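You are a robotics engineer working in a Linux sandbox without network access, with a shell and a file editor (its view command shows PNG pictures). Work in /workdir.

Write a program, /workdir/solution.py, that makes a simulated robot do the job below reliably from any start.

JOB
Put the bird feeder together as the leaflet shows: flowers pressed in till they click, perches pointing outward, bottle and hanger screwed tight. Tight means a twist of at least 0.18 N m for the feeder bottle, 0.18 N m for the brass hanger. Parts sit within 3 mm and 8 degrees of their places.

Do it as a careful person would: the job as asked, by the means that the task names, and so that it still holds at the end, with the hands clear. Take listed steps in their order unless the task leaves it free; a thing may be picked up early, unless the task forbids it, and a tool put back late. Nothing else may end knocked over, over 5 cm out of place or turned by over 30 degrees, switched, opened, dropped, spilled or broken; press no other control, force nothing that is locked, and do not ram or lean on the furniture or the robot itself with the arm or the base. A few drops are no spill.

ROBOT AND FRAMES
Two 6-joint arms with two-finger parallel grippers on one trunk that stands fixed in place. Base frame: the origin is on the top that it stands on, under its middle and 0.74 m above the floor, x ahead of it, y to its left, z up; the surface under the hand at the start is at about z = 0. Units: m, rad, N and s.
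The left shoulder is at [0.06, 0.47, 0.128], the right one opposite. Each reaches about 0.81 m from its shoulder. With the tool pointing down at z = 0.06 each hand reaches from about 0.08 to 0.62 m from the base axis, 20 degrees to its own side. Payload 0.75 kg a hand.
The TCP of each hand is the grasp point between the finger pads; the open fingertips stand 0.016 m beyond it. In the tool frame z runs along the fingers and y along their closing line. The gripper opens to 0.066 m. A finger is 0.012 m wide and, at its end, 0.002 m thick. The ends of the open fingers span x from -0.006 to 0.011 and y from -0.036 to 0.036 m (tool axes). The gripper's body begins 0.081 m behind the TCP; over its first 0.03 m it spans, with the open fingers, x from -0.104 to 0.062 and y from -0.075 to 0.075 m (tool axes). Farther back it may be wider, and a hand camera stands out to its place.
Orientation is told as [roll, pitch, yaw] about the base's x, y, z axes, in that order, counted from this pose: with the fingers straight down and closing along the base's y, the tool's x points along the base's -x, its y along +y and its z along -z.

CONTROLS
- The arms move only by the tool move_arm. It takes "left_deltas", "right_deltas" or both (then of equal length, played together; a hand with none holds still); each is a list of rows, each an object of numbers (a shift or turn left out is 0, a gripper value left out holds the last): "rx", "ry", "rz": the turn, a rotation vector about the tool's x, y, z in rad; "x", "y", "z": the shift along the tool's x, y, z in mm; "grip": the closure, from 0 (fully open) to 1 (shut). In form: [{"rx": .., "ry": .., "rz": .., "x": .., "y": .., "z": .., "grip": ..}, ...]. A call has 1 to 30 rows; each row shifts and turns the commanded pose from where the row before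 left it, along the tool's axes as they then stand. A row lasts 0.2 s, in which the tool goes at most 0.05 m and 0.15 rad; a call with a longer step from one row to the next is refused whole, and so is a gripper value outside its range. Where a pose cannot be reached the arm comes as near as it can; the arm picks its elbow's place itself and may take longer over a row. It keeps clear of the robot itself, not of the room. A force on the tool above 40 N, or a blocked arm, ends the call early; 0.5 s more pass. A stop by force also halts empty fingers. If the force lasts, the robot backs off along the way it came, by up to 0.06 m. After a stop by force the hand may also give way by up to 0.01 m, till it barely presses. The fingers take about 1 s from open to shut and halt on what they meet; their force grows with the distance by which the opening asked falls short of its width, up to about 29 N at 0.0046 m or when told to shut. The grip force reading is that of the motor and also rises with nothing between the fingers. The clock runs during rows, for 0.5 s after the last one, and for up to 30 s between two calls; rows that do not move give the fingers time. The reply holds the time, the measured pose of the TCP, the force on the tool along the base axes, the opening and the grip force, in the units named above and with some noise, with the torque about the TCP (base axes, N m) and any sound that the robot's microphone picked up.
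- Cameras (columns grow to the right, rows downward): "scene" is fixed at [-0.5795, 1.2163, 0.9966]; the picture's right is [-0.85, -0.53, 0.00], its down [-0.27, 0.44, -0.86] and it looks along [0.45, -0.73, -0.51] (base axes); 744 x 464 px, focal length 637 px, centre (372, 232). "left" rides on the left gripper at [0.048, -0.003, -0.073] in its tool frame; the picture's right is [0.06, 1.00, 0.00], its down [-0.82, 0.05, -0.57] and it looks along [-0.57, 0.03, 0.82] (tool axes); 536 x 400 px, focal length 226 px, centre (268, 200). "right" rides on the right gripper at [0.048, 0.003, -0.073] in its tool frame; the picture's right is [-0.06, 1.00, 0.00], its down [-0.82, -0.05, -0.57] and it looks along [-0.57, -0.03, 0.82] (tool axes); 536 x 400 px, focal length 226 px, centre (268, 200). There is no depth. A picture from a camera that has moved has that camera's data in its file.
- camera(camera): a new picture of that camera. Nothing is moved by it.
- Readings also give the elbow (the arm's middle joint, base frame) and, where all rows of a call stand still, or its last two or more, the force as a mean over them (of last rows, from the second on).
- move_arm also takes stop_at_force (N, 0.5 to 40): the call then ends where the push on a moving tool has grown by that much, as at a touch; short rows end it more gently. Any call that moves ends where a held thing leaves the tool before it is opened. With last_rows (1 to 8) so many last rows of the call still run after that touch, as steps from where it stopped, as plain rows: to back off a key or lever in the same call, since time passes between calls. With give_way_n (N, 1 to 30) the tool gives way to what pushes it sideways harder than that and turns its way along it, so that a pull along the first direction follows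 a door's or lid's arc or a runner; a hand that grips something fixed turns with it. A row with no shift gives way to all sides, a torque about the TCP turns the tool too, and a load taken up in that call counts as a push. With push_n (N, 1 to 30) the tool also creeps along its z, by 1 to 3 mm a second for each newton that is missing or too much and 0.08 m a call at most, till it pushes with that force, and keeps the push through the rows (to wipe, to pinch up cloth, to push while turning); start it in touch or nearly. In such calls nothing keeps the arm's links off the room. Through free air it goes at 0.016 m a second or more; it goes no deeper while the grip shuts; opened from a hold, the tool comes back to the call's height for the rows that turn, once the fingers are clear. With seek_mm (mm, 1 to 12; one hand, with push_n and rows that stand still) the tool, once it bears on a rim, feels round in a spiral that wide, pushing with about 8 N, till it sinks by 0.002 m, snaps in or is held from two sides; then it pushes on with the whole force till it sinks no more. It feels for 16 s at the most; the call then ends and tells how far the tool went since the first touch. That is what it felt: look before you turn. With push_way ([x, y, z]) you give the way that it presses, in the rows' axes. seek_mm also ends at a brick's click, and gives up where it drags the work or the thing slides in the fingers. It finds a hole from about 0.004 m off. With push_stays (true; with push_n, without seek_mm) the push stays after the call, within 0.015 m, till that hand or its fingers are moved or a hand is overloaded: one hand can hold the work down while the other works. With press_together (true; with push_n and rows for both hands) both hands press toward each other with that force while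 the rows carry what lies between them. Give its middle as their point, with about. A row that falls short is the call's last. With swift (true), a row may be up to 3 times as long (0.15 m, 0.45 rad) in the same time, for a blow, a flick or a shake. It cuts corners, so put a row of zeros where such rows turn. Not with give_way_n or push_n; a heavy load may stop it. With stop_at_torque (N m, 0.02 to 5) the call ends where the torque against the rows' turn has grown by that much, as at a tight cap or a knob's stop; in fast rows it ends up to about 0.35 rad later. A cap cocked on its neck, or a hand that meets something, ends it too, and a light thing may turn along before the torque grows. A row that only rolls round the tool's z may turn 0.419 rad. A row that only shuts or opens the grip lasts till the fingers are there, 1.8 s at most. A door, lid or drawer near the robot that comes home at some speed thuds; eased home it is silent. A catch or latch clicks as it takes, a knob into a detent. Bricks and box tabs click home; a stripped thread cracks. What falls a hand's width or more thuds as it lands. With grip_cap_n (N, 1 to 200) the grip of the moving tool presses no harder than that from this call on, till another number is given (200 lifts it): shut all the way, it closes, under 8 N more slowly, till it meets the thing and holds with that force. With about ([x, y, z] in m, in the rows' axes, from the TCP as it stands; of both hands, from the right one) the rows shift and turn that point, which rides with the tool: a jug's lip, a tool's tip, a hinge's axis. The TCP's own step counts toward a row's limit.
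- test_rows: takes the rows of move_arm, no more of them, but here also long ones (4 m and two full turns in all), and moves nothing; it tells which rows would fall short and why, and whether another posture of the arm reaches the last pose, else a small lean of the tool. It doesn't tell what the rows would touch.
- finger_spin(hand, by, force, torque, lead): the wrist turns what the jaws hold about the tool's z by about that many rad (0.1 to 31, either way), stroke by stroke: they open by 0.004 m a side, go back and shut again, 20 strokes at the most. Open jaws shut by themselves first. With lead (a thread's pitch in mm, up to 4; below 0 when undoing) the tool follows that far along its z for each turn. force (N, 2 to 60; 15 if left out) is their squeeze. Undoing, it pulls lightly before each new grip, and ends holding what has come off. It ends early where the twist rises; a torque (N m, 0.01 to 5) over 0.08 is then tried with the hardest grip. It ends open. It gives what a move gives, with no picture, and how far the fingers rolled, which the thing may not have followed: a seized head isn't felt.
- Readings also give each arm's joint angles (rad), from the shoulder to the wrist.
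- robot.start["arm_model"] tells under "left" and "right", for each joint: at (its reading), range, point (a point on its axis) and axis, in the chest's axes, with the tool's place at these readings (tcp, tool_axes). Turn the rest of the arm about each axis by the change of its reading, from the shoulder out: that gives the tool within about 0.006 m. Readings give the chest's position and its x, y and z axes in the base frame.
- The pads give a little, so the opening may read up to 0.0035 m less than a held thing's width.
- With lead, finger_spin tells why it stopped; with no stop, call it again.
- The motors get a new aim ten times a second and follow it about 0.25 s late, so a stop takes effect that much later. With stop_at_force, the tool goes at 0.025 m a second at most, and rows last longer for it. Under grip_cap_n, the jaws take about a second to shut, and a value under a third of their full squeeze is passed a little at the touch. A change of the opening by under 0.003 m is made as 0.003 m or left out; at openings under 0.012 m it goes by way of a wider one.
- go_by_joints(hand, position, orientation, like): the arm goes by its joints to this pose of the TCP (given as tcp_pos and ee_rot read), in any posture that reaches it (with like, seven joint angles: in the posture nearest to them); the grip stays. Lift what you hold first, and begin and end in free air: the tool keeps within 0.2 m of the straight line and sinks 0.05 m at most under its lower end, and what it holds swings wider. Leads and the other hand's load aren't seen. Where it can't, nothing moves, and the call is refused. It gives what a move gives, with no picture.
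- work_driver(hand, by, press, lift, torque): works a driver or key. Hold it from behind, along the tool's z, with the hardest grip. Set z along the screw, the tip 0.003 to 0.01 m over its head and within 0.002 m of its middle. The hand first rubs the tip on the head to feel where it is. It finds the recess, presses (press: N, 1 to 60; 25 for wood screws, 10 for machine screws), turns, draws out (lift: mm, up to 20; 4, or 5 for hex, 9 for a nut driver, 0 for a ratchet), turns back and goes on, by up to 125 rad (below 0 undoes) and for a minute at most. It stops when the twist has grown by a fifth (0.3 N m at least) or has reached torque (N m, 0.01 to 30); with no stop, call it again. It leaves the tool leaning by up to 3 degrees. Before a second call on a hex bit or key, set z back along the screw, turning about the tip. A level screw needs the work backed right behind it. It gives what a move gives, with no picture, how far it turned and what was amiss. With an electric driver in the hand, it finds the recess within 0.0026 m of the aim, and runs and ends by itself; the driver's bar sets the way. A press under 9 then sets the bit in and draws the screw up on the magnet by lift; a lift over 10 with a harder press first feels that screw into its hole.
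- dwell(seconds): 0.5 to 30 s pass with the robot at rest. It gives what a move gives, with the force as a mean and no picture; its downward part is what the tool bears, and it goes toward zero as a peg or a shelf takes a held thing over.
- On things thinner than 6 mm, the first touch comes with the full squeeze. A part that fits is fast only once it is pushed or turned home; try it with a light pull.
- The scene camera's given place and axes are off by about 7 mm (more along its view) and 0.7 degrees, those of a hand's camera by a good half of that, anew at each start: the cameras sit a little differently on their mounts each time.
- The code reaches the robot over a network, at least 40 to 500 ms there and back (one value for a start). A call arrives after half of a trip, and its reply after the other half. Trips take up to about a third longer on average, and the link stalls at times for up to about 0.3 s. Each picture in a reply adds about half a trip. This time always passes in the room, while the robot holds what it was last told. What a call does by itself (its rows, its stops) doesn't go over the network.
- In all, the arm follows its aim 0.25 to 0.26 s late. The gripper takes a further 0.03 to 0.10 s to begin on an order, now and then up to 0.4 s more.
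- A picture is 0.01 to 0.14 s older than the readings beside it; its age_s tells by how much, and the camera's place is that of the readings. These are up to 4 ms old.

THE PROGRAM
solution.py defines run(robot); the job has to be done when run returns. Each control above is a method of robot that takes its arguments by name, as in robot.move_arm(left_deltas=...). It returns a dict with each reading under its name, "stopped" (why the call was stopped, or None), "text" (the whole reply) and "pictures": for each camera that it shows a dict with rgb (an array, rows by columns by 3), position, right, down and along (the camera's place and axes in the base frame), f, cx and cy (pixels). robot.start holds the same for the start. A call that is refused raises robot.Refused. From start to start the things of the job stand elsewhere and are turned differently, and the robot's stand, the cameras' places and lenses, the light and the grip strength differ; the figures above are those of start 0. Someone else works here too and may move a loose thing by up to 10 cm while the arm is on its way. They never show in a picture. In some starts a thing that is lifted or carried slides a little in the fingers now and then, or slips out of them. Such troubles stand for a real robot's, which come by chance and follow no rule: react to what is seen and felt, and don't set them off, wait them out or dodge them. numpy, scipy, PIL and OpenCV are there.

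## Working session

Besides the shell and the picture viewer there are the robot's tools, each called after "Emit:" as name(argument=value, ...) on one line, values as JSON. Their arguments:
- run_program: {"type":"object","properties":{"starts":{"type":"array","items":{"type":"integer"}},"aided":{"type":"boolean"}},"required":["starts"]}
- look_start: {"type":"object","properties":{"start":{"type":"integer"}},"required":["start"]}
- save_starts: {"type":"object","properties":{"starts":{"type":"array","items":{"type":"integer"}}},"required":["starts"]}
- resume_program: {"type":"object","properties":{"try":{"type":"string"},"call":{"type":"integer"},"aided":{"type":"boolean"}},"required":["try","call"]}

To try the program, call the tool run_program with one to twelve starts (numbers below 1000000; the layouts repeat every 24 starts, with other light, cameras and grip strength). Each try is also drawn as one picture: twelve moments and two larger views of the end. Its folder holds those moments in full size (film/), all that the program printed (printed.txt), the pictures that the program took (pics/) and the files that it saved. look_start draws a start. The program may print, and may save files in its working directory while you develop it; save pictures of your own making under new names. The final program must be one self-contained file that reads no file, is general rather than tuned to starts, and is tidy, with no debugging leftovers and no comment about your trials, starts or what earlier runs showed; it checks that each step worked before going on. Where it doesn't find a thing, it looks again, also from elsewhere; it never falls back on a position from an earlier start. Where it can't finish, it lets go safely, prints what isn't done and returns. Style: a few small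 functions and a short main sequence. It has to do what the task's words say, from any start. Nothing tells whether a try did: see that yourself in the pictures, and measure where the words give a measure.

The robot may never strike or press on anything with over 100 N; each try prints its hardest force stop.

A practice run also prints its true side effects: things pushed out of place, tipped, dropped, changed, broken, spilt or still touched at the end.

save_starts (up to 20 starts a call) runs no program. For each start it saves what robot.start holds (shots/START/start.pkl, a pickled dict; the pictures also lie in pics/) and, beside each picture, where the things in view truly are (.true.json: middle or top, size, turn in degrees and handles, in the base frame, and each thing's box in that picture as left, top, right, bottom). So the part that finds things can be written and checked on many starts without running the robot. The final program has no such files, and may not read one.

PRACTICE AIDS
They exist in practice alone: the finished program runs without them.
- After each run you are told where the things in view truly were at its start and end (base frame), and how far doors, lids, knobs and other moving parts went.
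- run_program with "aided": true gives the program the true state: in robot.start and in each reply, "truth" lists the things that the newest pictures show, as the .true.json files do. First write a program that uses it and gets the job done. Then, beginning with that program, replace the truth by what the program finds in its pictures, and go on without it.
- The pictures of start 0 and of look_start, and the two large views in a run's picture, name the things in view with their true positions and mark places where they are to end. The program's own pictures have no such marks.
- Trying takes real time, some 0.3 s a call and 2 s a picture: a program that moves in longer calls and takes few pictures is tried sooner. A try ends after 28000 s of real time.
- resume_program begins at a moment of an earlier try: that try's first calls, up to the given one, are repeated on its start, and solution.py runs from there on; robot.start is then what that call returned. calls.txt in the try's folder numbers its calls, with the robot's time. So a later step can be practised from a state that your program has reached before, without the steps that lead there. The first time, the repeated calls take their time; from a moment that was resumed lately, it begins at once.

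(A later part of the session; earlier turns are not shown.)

```bash
cd /workdir && wc -l src/*.py && cat src/a_geom.py src/b_arm.py
```

```text
  102 src/a_geom.py
  216 src/b_arm.py
  200 src/c_vision.py
  126 src/d_parts.py
  284 src/e_world.py
  206 src/f_look.py
   98 src/g_plan.py
  100 src/h_handle.py
  207 src/i_fit.py
  137 src/j_job.py
 1676 total
"""Put the bird feeder together with two arms, guided by their hand cameras.

Poses are 4x4 matrices in the base frame; shapes are lists of convex point sets.
"""
import copy
import functools
import itertools

import cv2
import numpy as np
from scipy.optimize import least_squares
from scipy.spatial import ConvexHull
from scipy.spatial.transform import Rotation

MM = 0.001
DEG = np.pi / 180
X, Y, Z = np.eye(3)
inv = np.linalg.inv
norm = np.linalg.norm


class Trouble(Exception):
    """A step could not be done."""


class Setback(Trouble):
    """One try at a step failed; it may be tried again."""


class Blocked(Setback):
    """A part cannot be gripped or brought to its goal as things lie."""


# ---------------------------------------------------------------- geometry

def pose(shift=(0, 0, 0), turn=(0, 0, 0)):
    """Pose, or stack of poses, from shifts and rotation vectors."""
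    shift, turn = np.broadcast_arrays(np.asarray(shift, float), np.asarray(turn, float))
    T = np.zeros(shift.shape[:-1] + (4, 4))
    R = Rotation.from_rotvec(turn.reshape(-1, 3).copy()).as_matrix()
    T[..., :3, :3], T[..., :3, 3], T[..., 3, 3] = R.reshape(T[..., :3, :3].shape), shift, 1
    return T


def turned(axis, angle):
    return pose(turn=np.multiply.outer(angle, axis))


def raised(T, height):
    return pose(height * Z) @ T


def rotvec(T):
    return Rotation.from_matrix(T[..., :3, :3]).as_rotvec()


def apply(T, points):
    return points @ np.swapaxes(T[..., :3, :3], -1, -2) + (
        T[..., None, :3, 3] if np.ndim(points) > 1 else T[..., :3, 3])


def tilt(T):
    return np.arccos(np.clip(T[..., 2, 2], -1, 1))


def ramp(x, zero, one):
    return np.clip((x - zero) / (one - zero), 0, 1)


def around(n):
    return np.arange(n) * 2 * np.pi / n


def lathe(*profile, n=24):
    """Solid of revolution through (radius, height) pairs in mm."""
    a, grow = around(n), 1 + (np.pi / n) ** 2 / 3
    return MM * np.vstack([np.c_[grow * r * np.cos(a), grow * r * np.sin(a), np.full(n, z)]
                           for r, z in profile])


def ring(*profile, n=24):
    rims = lathe(*profile, n=n).reshape(-1, n, 3)
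    return [rims[:, [i - 1, i]].reshape(-1, 3) for i in range(n)]


def box(xs, ys, zs):
    """Box between limits in mm."""
    return MM * np.array([(x, y, z) for x in xs for y in ys for z in zs], float)


def skin(pieces, spacing):
    """Points spread over the surface of a shape."""
    points = []
    for piece in pieces:
        for corners in piece[ConvexHull(piece).simplices]:
            n = int(norm(corners - np.roll(corners, 1, 0), axis=1).max() / spacing * 2) + 1
            mix = [(i, j, n - i - j) for i in range(n + 1) for j in range(n + 1 - i)]
            points.append(np.array(mix) / n @ corners)
    points = np.vstack(pieces + points)
    return points[np.unique(np.round(points / spacing), axis=0, return_index=True)[1]]


# ---------------------------------------------------------------- arms

DOWN = turned(Y, np.pi)                 # the tool's axes at roll = pitch = yaw = 0
UPPER_ARM = np.array([0.05955, 0, 0.3])
FOREARM, HAND = 0.3, 0.1998
LOWEST = np.array([-2.9, -1.7, 0.1, -2.6, 0.25, -2.9])
HIGHEST = np.array([2.9, 1.15, 2.9, 2.6, 2.1, 2.9])
STRETCH = 0.598                         # farthest the wrist is sent from the shoulder
SLIP = np.array([2, 3, 4, 5, 5, 5]) * 0.001     # the least that each joint moves by
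WIDEST = 0.066


def finger(side, opening):
    """One finger in the tool's axes: its blade and its root."""
    blade = MM * np.array([(-2, 0, 16.4), (9, 0, 16.4), (-2, 2, 16.4), (9, 2, 16.4),
                           (19, 5, -38), (19, 26, -38), (-21, 5, -38), (-21, 26, -38)])
    root = box((-26, 26), (6, 34), (-60, -38))
    return [(piece + Y * opening / 2) * (1, side, 1) for piece in (blade, root)]


def chain(q):
    """Poses of the elbow, the wrist and the TCP from the shoulder, for joint angles q."""
    q = np.moveaxis(q, -1, 0)
    elbow = (turned(Z, q[0]) @ turned(Y, q[1]) @ pose(UPPER_ARM) @ turned(Y, q[2] - np.pi / 2))
    wrist = elbow @ pose(FOREARM * X) @ turned(X, q[3]) @ turned(Y, q[4])
    return elbow, wrist, wrist @ turned(X, q[5]) @ pose(HAND * X, np.pi / 2 * Y)


def lag(q, way):
    """How far the soft joints rest from their aim after moving the given way."""
    elbow, wrist, tool = chain(q)
    lever = [(T[..., :2, 3] * np.stack([np.cos(q[..., 0]), np.sin(q[..., 0])], -1)).sum(-1)
             for T in (elbow, wrist, tool)]
    load = 7.0 * lever[0] + 6.4 * lever[1] + 3.2 * lever[2]
    sag, band = np.zeros(q.shape), np.zeros(q.shape) + (3, 7.5, 7, 3.5, 4, 3.5)
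    sag[..., 1], sag[..., 2] = 3.9 + 2.95 * load, 8
    band[..., 1] += 1.95 * np.abs(load)
    return 0.001 * (sag - way * band)


class Arm:
    """One arm. Its readings are off by constant joint offsets, which calibrate() finds."""

    def __init__(self, robot, name):
        self.robot, self.name = robot, name
        side = 1 if name == "right" else -1
        self.signs = np.array([side, 1, 1, side, 1, side])
        self.base = pose((0.06, -0.47 * side, 0.128))
        self.home = pose((0.3, -0.47 * side, 0.3)) @ DOWN
        self.offset = np.zeros(6)
        self.trim = np.zeros(6)         # learnt part of each joint's lag
        self.held, self.bracing, self.heard = None, False, ""
        self.other = None
        self.balance = np.float32(1)    # colour balance of its camera
        self.read(robot.start)
        self.aim, self.aim_known = self.reading, False
        self.given_mount = inv(self.tool) @ camera_pose(robot.start["pictures"][name])
        self.mount = self.given_mount

    def forward(self, q):
        return self.base @ chain(q)[2]

    def inverse(self, T):
        """Joint angles for tool poses, and how far within the arm's limits they lie."""
        wrist = T[..., :3, 3] - HAND * T[..., :3, 2] - self.base[:3, 3]
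        span, upper = norm(wrist, axis=-1), norm(UPPER_ARM)
        kink = np.arctan2(UPPER_ARM[0], UPPER_ARM[2])
        d = np.clip(span, 0.05, STRETCH + 0.006)
        q0 = np.arctan2(wrist[..., 1], wrist[..., 0])
        q1 = (np.arccos(wrist[..., 2] / span) - kink
              - np.arccos((upper ** 2 + d ** 2 - FOREARM ** 2) / (2 * upper * d)))
        q2 = kink + np.arccos((d ** 2 - upper ** 2 - FOREARM ** 2) / (2 * upper * FOREARM))
        M = turned(Y, np.pi / 2 - q1 - q2) @ turned(Z, -q0) @ T @ turned(Y, -np.pi / 2)
        q = np.stack([q0, q1, q2, np.arctan2(M[..., 1, 0], -M[..., 2, 0]),
                      np.arccos(np.clip(M[..., 0, 0], -1, 1)),
                      np.arctan2(M[..., 0, 1], M[..., 0, 2])], -1)
        room = np.minimum(q - LOWEST, HIGHEST - q).min(-1)
        return q, np.minimum(room, 10 * np.minimum(STRETCH - span, span - 0.17))

    def joints_read(self, T):
        return self.inverse(T)[0]

    def read(self, reply):
        turn = Rotation.from_euler("xyz", reply[self.name + "_ee_rot"]).as_rotvec()
        self.reading = self.joints_read(pose(reply[self.name + "_tcp_pos"], turn) @ DOWN)
        self.opening = reply[self.name + "_opening"]
        self.reply = reply

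    @property
    def q(self):
        return self.reading + self.offset

    @property
    def tool(self):
        return self.forward(self.q)

    def rows(self, rows, **options):
        """Play rows; False if they were stopped, after which neither arm's aim is known."""
        reply = self.robot.move_arm(**{self.name + "_deltas": rows}, **options)
        self.heard += reply.get("heard") or ""
        for arm in (self, self.other):
            arm.read(reply)
            if reply["stopped"]:
                arm.aim, arm.aim_known = arm.reading, False
        if self.held and self.opening < self.held.width - 5 * MM:
            part = self.held.part
            part.T, part.support = part.kind.grounded(self.tool @ self.held.T), 0
            self.held = None
            raise Setback(f"the {part.kind.name} slipped out of the fingers")
        return not reply["stopped"]

    def push(self, force, way=-Z, rows=5, **options):
        """Press with a force, which leaves the aim somewhere beyond the hand."""
        way = self.tool[:3, :3].T @ way / norm(way)
        self.aim_known = False
        self.rows([{}] * rows, push_n=force, push_way=way.tolist(), **options)
        self.aim = self.reading

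    @property
    def twist(self):
        """The torque against a forward roll of the tool."""
        return -self.forward(self.reading)[:3, 2] @ self.reply[self.name + "_torque"]

    def roll(self, angle, step=0.41, **options):
        """Turn the last joint to an angle; False if it was stopped."""
        n = int(abs(angle - self.aim[5]) / step) + 1
        rows = [{"rz": float(angle - self.aim[5]) / n}] * n
        self.aim = np.r_[self.aim[:5], angle]
        return self.rows(rows, **options)

    def grip(self, opening, force=200):
        if abs(opening - self.opening) > 1.5 * MM:
            closure = float(np.clip(1 - opening / WIDEST, 0, 1))
            self.rows([{"grip": closure}, {}], grip_cap_n=force)

    def play(self, aims, **options):
        """Command a series of joint readings; False if the move was stopped."""
        rows = []
        for aim in aims:
            for n in itertools.count(2):
                poses = self.forward(np.linspace(self.aim, aim, n))
                steps = inv(poses[:-1]) @ poses[1:]
                shifts, turns = steps[:, :3, 3] / MM, rotvec(steps)
                if norm(shifts, axis=1).max() < 48 and norm(turns, axis=1).max() < 0.145:
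                    break
            rows += [dict(zip(("x", "y", "z", "rx", "ry", "rz"), values))
                     for values in np.c_[shifts, turns].tolist()]
            self.aim = aim
        rows.append({})
        return all(self.rows(rows[i:i + 30], **options) for i in range(0, len(rows), 30))

    def follow(self, path, boost=0.0, rest=True, **options):
        """Move through true joint angles, leading each joint by its lag, and let it rest."""
        way = np.clip(np.diff(path, axis=0, prepend=[self.q]) / 0.0004, -1, 1)
        if rest:
            path, way = np.vstack([path, path[-1], path[-1]]), np.vstack([way, way[-1], 0 * way[-1]])
        return self.play(path - self.offset - lag(path, way) - self.trim + way * boost, **options)

    def glide(self, goal, step=0.012, **options):
        """Move the tool straight to a pose, by steps of the given length."""
        start = self.tool
        move = inv(start) @ goal
        n = int(max(norm(move[:3, 3]), 0.2 * norm(rotvec(move))) / step) + 1
        t = np.arange(1, n + 1)[:, None] / n
        path = self.inverse(start @ pose(t * move[:3, 3], t * rotvec(move)))[0]
        return self.follow(np.clip(path, LOWEST - 0.1, HIGHEST + 0.08), **options)

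    def miss(self, goal):
        move = inv(self.tool) @ goal
        return max(norm(move[:3, 3]), 0.04 * norm(rotvec(move)))

    def jacobian(self):
        """Shift and turn of the tool, in the base's axes, for a small move of each joint."""
        tool, moved = self.tool, self.forward(self.q + 1e-4 * np.eye(6))
        return np.c_[(moved - tool)[:, :3, 3], rotvec(moved @ inv(tool))].T / 1e-4

    def settle(self, goal, aside=1.2 * MM, above=1.5 * MM, tries=8):
        """Nudge the tool onto a pose. The joints slip in jumps, so as few as possible move."""
        scale = 1 / np.array([aside, aside, above, 0.02, 0.02, 0.02])
        boost = np.zeros(6)
        for _ in range(tries):
            q, tool = self.q, self.tool
            error = scale * np.r_[(goal - tool)[:3, 3], rotvec(goal @ inv(tool))]
            if max(norm(error[:2]), *np.abs(error[2:])) < 1:
                return True
            J, choices = scale[:, None] * self.jacobian(), []
            for used in list(itertools.product((0, 1), repeat=6))[1:]:
                step = np.linalg.lstsq(J * used, error, rcond=None)[0] * used
                step = np.sign(step) * np.maximum(np.abs(step), SLIP)
                choices.append((norm(error - J @ step) ** 2 + norm(J * used * SLIP * 0.7) ** 2, step))
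            step = min(choices, key=lambda choice: choice[0])[1]
            self.follow(q + step[None], boost)
            stuck = np.abs(self.q - q) < 0.3 * np.abs(step)
            boost = np.where(stuck, boost + 0.002, 0)
            self.trim += 0.25 * np.clip(self.q - q - step, -0.01, 0.01) * ~stuck
        return False

    def jump(self, q):
        """Go by the joints, which also makes the commanded pose known."""
        aim = q - self.offset - lag(q, np.clip((q - self.q) / 0.01, -1, 1))
        T = self.forward(aim)
        angles = Rotation.from_matrix((T @ DOWN)[:3, :3]).as_euler("xyz")
        try:
            self.read(self.robot.go_by_joints(
                hand=self.name, position=T[:3, 3].tolist(), orientation=angles.tolist(),
                like=np.insert(aim * self.signs, 2, 0).tolist()))
        except self.robot.Refused:
            self.follow(q[None])
            return
        self.aim_known = not self.reply["stopped"]
        self.aim = aim if self.aim_known else self.reading

    def picture(self):
        return Picture(self, self.robot.camera(camera=self.name)["pictures"][self.name])
```

```bash
cd /workdir && cat src/c_vision.py src/d_parts.py
```

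```text
# ---------------------------------------------------------------- pictures

# Each colour is judged from log(red / green), log(blue / green) and brightness,
# after the picture is balanced so that the table top has a fixed colour.
TABLE = np.array([130, 162, 126], np.float32)
COLOURS = {
    "table": lambda r, b, v: ramp(abs(r + 0.21), 0.14, 0.08) * ramp(abs(b + 0.24), 0.14, 0.08),
    "red": lambda r, b, v: ramp(r, 0.2, 0.5) * ramp(b, -0.5, -0.3),
    "yellow": lambda r, b, v: (ramp(b + np.maximum(r, 0), -0.42, -0.7) * ramp(r, 0.7, 0.5)
                               * ramp(r, -0.3, -0.15)),
    "maroon": lambda r, b, v: ramp(r, 0.25, 0.5) * ramp(b, -0.9, -0.4),
    "brass": lambda r, b, v: ramp(b, -0.4, -0.7) * ramp(r, -0.2, 0),
    "black": lambda r, b, v: (ramp(v, 0.75, 0.5) * ramp(r - 0.35 * v, -0.36, -0.24)
                              * ramp(r, 0.45, 0.25) * ramp(b, -0.4, -0.2)),
    "white": lambda r, b, v: ramp(v, 0.3, 0.5) * ramp(r + b, -0.35, -0.15) * ramp(r, 0.3, 0.15),
    "green": lambda r, b, v: ramp(r, -0.28, -0.45),
    "wood": lambda r, b, v: (ramp(r, -0.08, 0.1) * ramp(r, 0.6, 0.45) * ramp(b, -0.95, -0.7)
                             * ramp(b, -0.1, -0.2)),
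    "dark": lambda r, b, v: ramp(v, 0.75, 0.25),
    "brightness": lambda r, b, v: v,
    "bottle": lambda r, b, v: np.maximum(ramp(b, -0.2, -0.09) * ramp(v, 0.45, 0.65),
                                         ramp(r, -0.15, -0.03) * ramp(b, -0.4, -0.25)),
}


def camera_pose(data):
    axes = Rotation.from_matrix(np.c_[data["right"], data["down"], data["along"]])
    return pose(data["position"], axes.as_rotvec())


def sample(image, pixels):
    pixels = pixels.astype(np.float32)
    return cv2.remap(image, pixels[..., 0], pixels[..., 1], cv2.INTER_LINEAR,
                     borderMode=cv2.BORDER_REPLICATE)


class Tones:
    def __init__(self, rgb, balance):
        self.rgb, self.balance = rgb, balance


@functools.lru_cache(16)
def colour_map(tones, name):
    r, g, b = cv2.split(cv2.GaussianBlur(np.float32(tones.rgb), (0, 0), 0.7) * tones.balance + 6)
    return COLOURS[name](np.log(r / g), np.log(b / g), np.maximum(np.maximum(r, g), b) / 168)


class Picture:
    """A hand camera's picture, with a mask of what must not be looked at."""

    def __init__(self, arm, data):
        self.arm, self.f = arm, data["f"]
        self.middle = np.array([data["cx"], data["cy"]]) - 0.5
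        self.reading = arm.joints_read(camera_pose(data) @ inv(arm.given_mount))
        self.opening = arm.opening
        self.rgb = np.ascontiguousarray(data["rgb"], np.uint8)
        self.size = self.rgb.shape[:2]
        some = self.rgb[::4, ::4].reshape(-1, 3)
        r, g, b = some.T
        top = some[(g > 1.08 * r) & (g > 1.03 * b) & (r > 0.6 * g) & (g > 60)]
        if len(top) > 300:
            arm.balance = np.float32(TABLE / np.median(top, axis=0))
        self.colour = functools.partial(colour_map, Tones(self.rgb, arm.balance))
        self.place()

    def place(self):
        """Work out the camera's pose with the arm's present calibration."""
        self.tool = self.arm.forward(self.reading + self.arm.offset)
        self.eye = self.tool @ self.arm.mount
        self.view = inv(self.eye)
        self.hidden = np.ones(self.size, np.uint8)
        self.hidden[2:-2, 2:-2] = 0
        fingers = finger(1, self.opening) + finger(-1, self.opening)
        self.hidden = self.without([(fingers, self.tool)]).hidden

    def project(self, points, T=np.eye(4)):
        p = apply(self.view @ T, points)
        return p[..., :2] / np.maximum(p[..., 2:], 0.001) * self.f + self.middle, p[..., 2]

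    def on_level(self, pixel, height):
        ray = self.eye[:3, :3] @ np.r_[(pixel - self.middle) / self.f, 1]
        return self.eye[:3, 3] + ray * (height - self.eye[2, 3]) / min(ray[2], -0.01)

    def silhouette(self, pieces, T):
        mask = np.zeros(self.size, np.uint8)
        for piece in pieces:
            pixels, depth = self.project(piece, T)
            if depth.min() > 0.005:
                hull = cv2.convexHull((16 * pixels).astype(np.int32))
                cv2.fillConvexPoly(mask, hull, 1, shift=4)
        return mask

    def without(self, bodies):
        """The same picture with some (pieces, pose) bodies masked out."""
        other = copy.copy(self)
        for pieces, T in bodies:
            other.hidden = other.hidden | cv2.dilate(self.silhouette(pieces, T), np.ones((5, 5)))
        return other

    def rim(self, corners, T):
        """Points along a convex figure's outline, and their outward normals in the picture."""
        pixels, depth = self.project(corners, T)
        if depth.min() < 0.01:
            return np.zeros((0, 3)), np.zeros((0, 2))
        i = cv2.convexHull(pixels.astype(np.float32), returnPoints=False).ravel()
        j = np.roll(i, -1)
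        sides = pixels[j] - pixels[i]
        lengths = norm(sides, axis=1) + 1e-9
        ends = np.cumsum(lengths)
        n = int(np.clip(ends[-1] / 2.5, 4, 400))
        along = (np.arange(n) + 0.5) * ends[-1] / n
        k = np.searchsorted(ends, along)
        i, j, t = i[k], j[k], 1 - (ends[k] - along) / lengths[k]
        t = t * depth[i] / (t * depth[i] + (1 - t) * depth[j])
        return (corners[i] + t[:, None] * (corners[j] - corners[i]),
                sides[k, ::-1] * (1, -1) / lengths[k, None])

    def shows(self, pixels):
        return sample(self.hidden, pixels[:, None])[:, 0] == 0

    def expected_edges(self, kind, T):
        """The outline and the marks of a part, as (colour, points, normals)."""
        points, normals = map(np.vstack, zip(*[self.rim(piece, T) for piece in kind.pieces]))
        if len(points):
            beside = self.project(points, T)[0] + 2 * normals
            free = sample(self.silhouette(kind.pieces, T), beside[:, None])[:, 0] == 0
            yield kind.colour, points[free], normals[free]
        eye = apply(inv(T), self.eye[:3, 3])
        for colour, corners in kind.marks:
            sight = eye - corners.mean(0)
            if sight[2] > 0.35 * norm(sight):
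                yield (colour, *self.rim(corners, T))

    def find_edges(self, colour, pixels, normals, reach):
        """Where a colour ends along each normal, and how clearly."""
        steps = np.arange(-reach - 2, reach + 2.1)
        c = sample(self.colour(colour), pixels[:, None] + steps[:, None] * normals[:, None])
        fall = (c[:, :-4] + c[:, 1:-3] - c[:, 3:-1] - c[:, 4:]) / 2
        best = np.argmax(fall * (1 - 0.4 * (steps[2:-2] / reach) ** 2), axis=1)
        edges = pixels + steps[best + 2, None] * normals
        for _ in range(2):
            across = np.arange(-2.25, 2.3, 0.5)[:, None] * normals[:, None]
            c = sample(self.rgb, edges[:, None] + across).astype(float)
            inner, outer = c[:, :2].mean(1, keepdims=True), c[:, -2:].mean(1, keepdims=True)
            share = ((c - outer) * (inner - outer)).sum(2) / (((inner - outer) ** 2).sum(2) + 1)
            edges = edges + (np.clip(share, 0, 1).sum(1, keepdims=True) / 2 - 2.5) * normals
        clear = ramp(fall[np.arange(len(best)), best], 0.15, 0.5)
        return edges, clear * self.shows(edges + 2 * normals)

    def match(self, kind, T, reach):
        """Points on a part's edges, their normals, where they show and how clearly."""
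        found = [(np.zeros((0, 3)), np.zeros((0, 2)), np.zeros((0, 2)), np.zeros(0))]
        for colour, points, normals in self.expected_edges(kind, T):
            pixels = self.project(points, T)[0]
            seen = self.shows(pixels + 2 * normals) if len(points) else np.zeros(0, bool)
            if seen.any():
                found.append((apply(T, points[seen]), normals[seen],
                              *self.find_edges(colour, pixels[seen], normals[seen], reach)))
        return found


class Fit:
    """A part's pose fitted to the edges in a picture.

    The pose may leave its first guess by about `spread` (shifts, then turns) in `frame`.
    `riders` are (kind, pose on the part) of other parts on top of it, lowest first.
    """

    def __init__(self, picture, kind, guess, spread, reach=8, frame=None, riders=()):
        frame = pose(apply(guess, kind.centre)) if frame is None else frame
        local, spread, change = inv(frame) @ guess, np.array(spread), np.zeros(6)
        self.picture, self.T = picture, guess
        layers = []
        for rider, seat in riders[::-1]:
            layers.append((picture, rider, seat))
            picture = picture.without([(rider.pieces, guess @ seat)])
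        layers.append((picture, kind, np.eye(4)))
        for reach in [r for r in (24, 18, 12, 8, 5, 3, 3, 3) if r <= reach]:
            found = [edges for layer, each, seat in layers
                     for edges in layer.match(each, self.T @ seat, reach)]
            points, normals, edges, clear = map(np.concatenate, zip(*found))
            points = apply(inv(self.T), points)
            for _ in range(3):
                pixels, depth = picture.project(points, self.T)
                error = ((edges - pixels) * normals).sum(1)
                slope = np.c_[picture.f * normals, -((pixels - picture.middle) * normals).sum(1)]
                slope = slope / depth[:, None] @ (picture.view @ frame)[:3, :3]
                lever = apply(inv(frame) @ self.T, points) - change[:3]
                J = np.c_[slope, np.cross(lever, slope)]
                tolerance = np.maximum(max(reach / 2.5, 1.2), 0.5 * MM * picture.f / depth)
                weight = clear / (1 + (error / tolerance) ** 2) ** 2
                self.information = J.T @ (J * weight[:, None])
                stiff = reach / spread ** 2
                change += np.linalg.solve(self.information + np.diag(stiff),
                                          J.T @ (weight * error) - stiff * change)
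                self.T = frame @ pose(change[:3], change[3:]) @ local
        self.support = weight.sum()
        self.quality = self.support / (len(weight) + 5)


# ---------------------------------------------------------------- the parts

UPRIGHT, ON_SIDE = np.eye(4), turned(Y, 90 * DEG)
PAD = np.array([3, 0, 12]) * MM         # where the fingers bear on a part, in the tool's axes
ROUND = 99                              # how often a round part repeats in a full turn
GAP = 6 * MM                            # room beside each finger before it closes


class Grasp:
    """A pose of the tool in a part's axes, with how unwelcome it is and if it serves to fit it."""

    def __init__(self, T, width, cost, fits):
        self.T, self.width, self.cost, self.fits = T, width, cost, fits
        self.opening = min(width + 2 * GAP, WIDEST)


def grasps(height, width, leans, spins=(0,), cost=0, fits=True, shift=(0, 0, 0)):
    """Grasps across a part's axis: from the top, or leaning about the closing line (mm, degrees)."""
    return [Grasp(pose(height * MM * Z, spin * Z) @ turned(Y, lean * DEG) @ DOWN
                  @ pose(np.array(shift) * MM - PAD), width * MM, cost, fits)
            for spin in spins for lean in leans]


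class Kind:
    """A kind of part: its looks, the ways it lies or may be put down, and its grasps."""

    def __init__(self, name, count, colour, pieces, grasps, marks=(), rests=(UPRIGHT,),
                 stands=(UPRIGHT,), repeats=ROUND, brightness=(0, 9), squeeze=200):
        self.name, self.count, self.colour, self.brightness = name, count, colour, brightness
        self.pieces, self.marks, self.repeats = pieces, marks, repeats
        self.rests, self.stands, self.grasps, self.squeeze = rests, stands, grasps, squeeze
        self.spins = turned(Z, around(24 if repeats == ROUND else 1))
        self.corners = np.vstack(pieces)
        self.centre = (self.corners.min(0) + self.corners.max(0)) / 2
        self.radius = norm(self.corners - self.centre, axis=1).max()
        self.skin = skin(pieces, self.radius / 5)

    def headings(self, rest, n):
        """The part lying like this, at those of n turns about the vertical that differ."""
        different = n // self.repeats if abs(rest[2, 2]) > 0.99 else n
        return turned(Z, around(n)[:max(different, 1)]) @ rest

    def grounded(self, T, place=None):
        """The pose let down onto the table, with the part's centre over a place if given."""
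        shift = np.zeros(T.shape[:-2] + (3,))
        shift[..., 2] = -apply(T, self.corners)[..., 2].min(-1)
        if place is not None:
            shift[..., :2] = place[:2] - apply(T, self.centre)[..., :2]
        return pose(shift) @ T


def resting(up):
    """The turn that brings a direction of a part to the top."""
    axis = np.cross(up, Z)
    return turned(axis / norm(axis), np.arccos(up[2] / norm(up)))


def copies(poses, *pieces):
    return [apply(T, piece) for T in poses for piece in pieces]


PORTS = turned(Z, around(4)) @ pose(50 * MM * X)
SOCKETS = turned(Z, around(4)) @ pose(80 * MM * X)
FLIPS, CROSSWISE = around(2), around(2) + 90 * DEG
ON_AXIS, SHALLOW = (3, 0, 0), (0, 0, -3)

DISH = Kind(
    "dish", 1, "red",
    [lathe((65, 0), (70, 11.5), (70, 20.3), (65.8, 25), n=72), lathe((15, 25), (15, 42), (13, 44))]
    + copies(PORTS, lathe((9, 25), (9, 35.5)))
    + copies(SOCKETS, box((-20, 9), (-9, 9), (5.7, 24.6))),
    grasps(37, 31, range(-45, 46, 15), around(4))
    + grasps(37, 31, (-15, 0, 15), around(4) + 45 * DEG),
    [("dark", mark) for mark in [lathe((10.55, 44))] + copies(PORTS, lathe((4.22, 34.1)))
     + copies(SOCKETS, box((-4.25, 4.25), (-4.25, 4.25), (23,)))], repeats=4)
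FLOWER = Kind(
    "flower", 4, "yellow",
    [lathe((13.95, 16.6), (13.95, 25)), lathe((8.45, 9.3), (8.45, 16.6)),
     lathe((2.7, 0), (3.9, 1.2), (3.9, 9.3), n=12)],
    grasps(21, 27, range(-45, 46, 15)) + grasps(21, 27, (-30, 0, 30), cost=2, shift=SHALLOW)
    + grasps(13, 17, (-135, -120, -90, 90, 120, 135), cost=1, fits=False),
    [("maroon", lathe((3.45, 25)))],
    [UPRIGHT, turned(Y, 57 * DEG), ON_SIDE, turned(Y, 180 * DEG)],
    [UPRIGHT, turned(Y, 85 * DEG)], brightness=(0.93, 9))
PERCH = Kind(
    "perch", 4, "black",
    [box((-7.7, 7.7), (-7.7, 7.7), (13, 28.7)), box((-4, 4), (-4, 4), (0.5, 13)),
     box((7, 34), (-2.35, 2.35), (16.3, 20.5)),
     apply(pose((0.0342, 0, 0.0182), 90 * DEG * X), lathe((2.8, -22), (2.8, 22), n=12))],
    grasps(21, 15.6, range(-135, 136, 15), FLIPS) + grasps(24.5, 15.6, (-30, 0, 30), FLIPS, 2)
    + grasps(27, 15.6, (-55, -45, 45, 55), CROSSWISE, 2),
    rests=[turned(Y, 26 * DEG), UPRIGHT, resting(X), resting((0.33, 0.94, 0)),
           resting((0.33, -0.94, 0)), turned(Y, 166 * DEG)],
    stands=[turned(Y, 26 * DEG), resting(X)], repeats=1)
SEAL = Kind(
    "seal", 1, "white", ring((24, 0), (24, 8.5), (17.5, 8.5), (16.5, 7.5), (16.5, 0)),
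    grasps(5.5, 48, (-15, 0, 15)) + grasps(7, 48, (-30, 30), cost=1), squeeze=6)
BOTTLE = Kind(
    "bottle", 1, "bottle",
    [lathe((22.7, 0), (22.7, 16)), lathe((19, 16), (19, 21)),
     lathe((19, 21), (28, 34.5), (29, 38.5), (29, 106), (27.4, 114), (18.7, 122)),
     lathe((17.8, 122), (17.8, 126.3)), lathe((3.5, 126), (3.5, 157), n=12)],
    grasps(99, 58, [0], shift=ON_AXIS) + grasps(90, 58, (-60, -50, -40, 40, 50, 60), fits=False)
    + grasps(72, 58, (-115, -90, 90, 115), fits=False),
    [("red", lathe((17.8, 122), (17.8, 126.3)))], [ON_SIDE, UPRIGHT], [UPRIGHT, ON_SIDE])
MOAT = Kind(
    "moat", 1, "green", [lathe((27, 0), (27, 18.1), n=40), lathe((8.5, 10), (8.5, 21.2))],
    grasps(11, 54, range(-30, 31, 15)),
    [("dark", lathe((4.4, 21.2))), ("dark", lathe((23.8, 18.1), n=40))], squeeze=15)
HANGER = Kind(
    "hanger", 1, "brass",
    [lathe((13, 0), (13, 14.7), (10.4, 17.3))]
    + copies([pose(31.75 * MM * Z, 90 * DEG * X)],
             *ring(*zip(12.25 + 2.2 * np.cos(around(6)), 2.2 * np.sin(around(6))), n=12)),
    grasps(8, 26, [0], FLIPS, shift=ON_AXIS)
    + grasps(9, 26, (-75, -65, -55, 55, 65, 75), CROSSWISE, fits=False)
    + grasps(8, 26, (-135, -108, -90, 90, 108, 135), CROSSWISE, fits=False),
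    rests=[turned(X, 108 * DEG), UPRIGHT], stands=turned(X, np.radians([0, 15, 28, 108, -108])),
    repeats=2, brightness=(0, 1.1))
BRACE = Kind(       # a spot on the dish where the fingertips hold it down, astride a flower
    "spot", 1, "red", [box((-1, 1), (-1, 1), (0, 1))],
    [Grasp(turned(Z, spin * DEG) @ turned(Y, 45 * DEG) @ DOWN @ pose((0.002, 0, -0.0164)),
           40 * MM, (spin / 10) ** 2, True) for spin in (-8, 0, 8)], repeats=1)
LOOSE = [BOTTLE, MOAT, SEAL, FLOWER, HANGER, PERCH]
```

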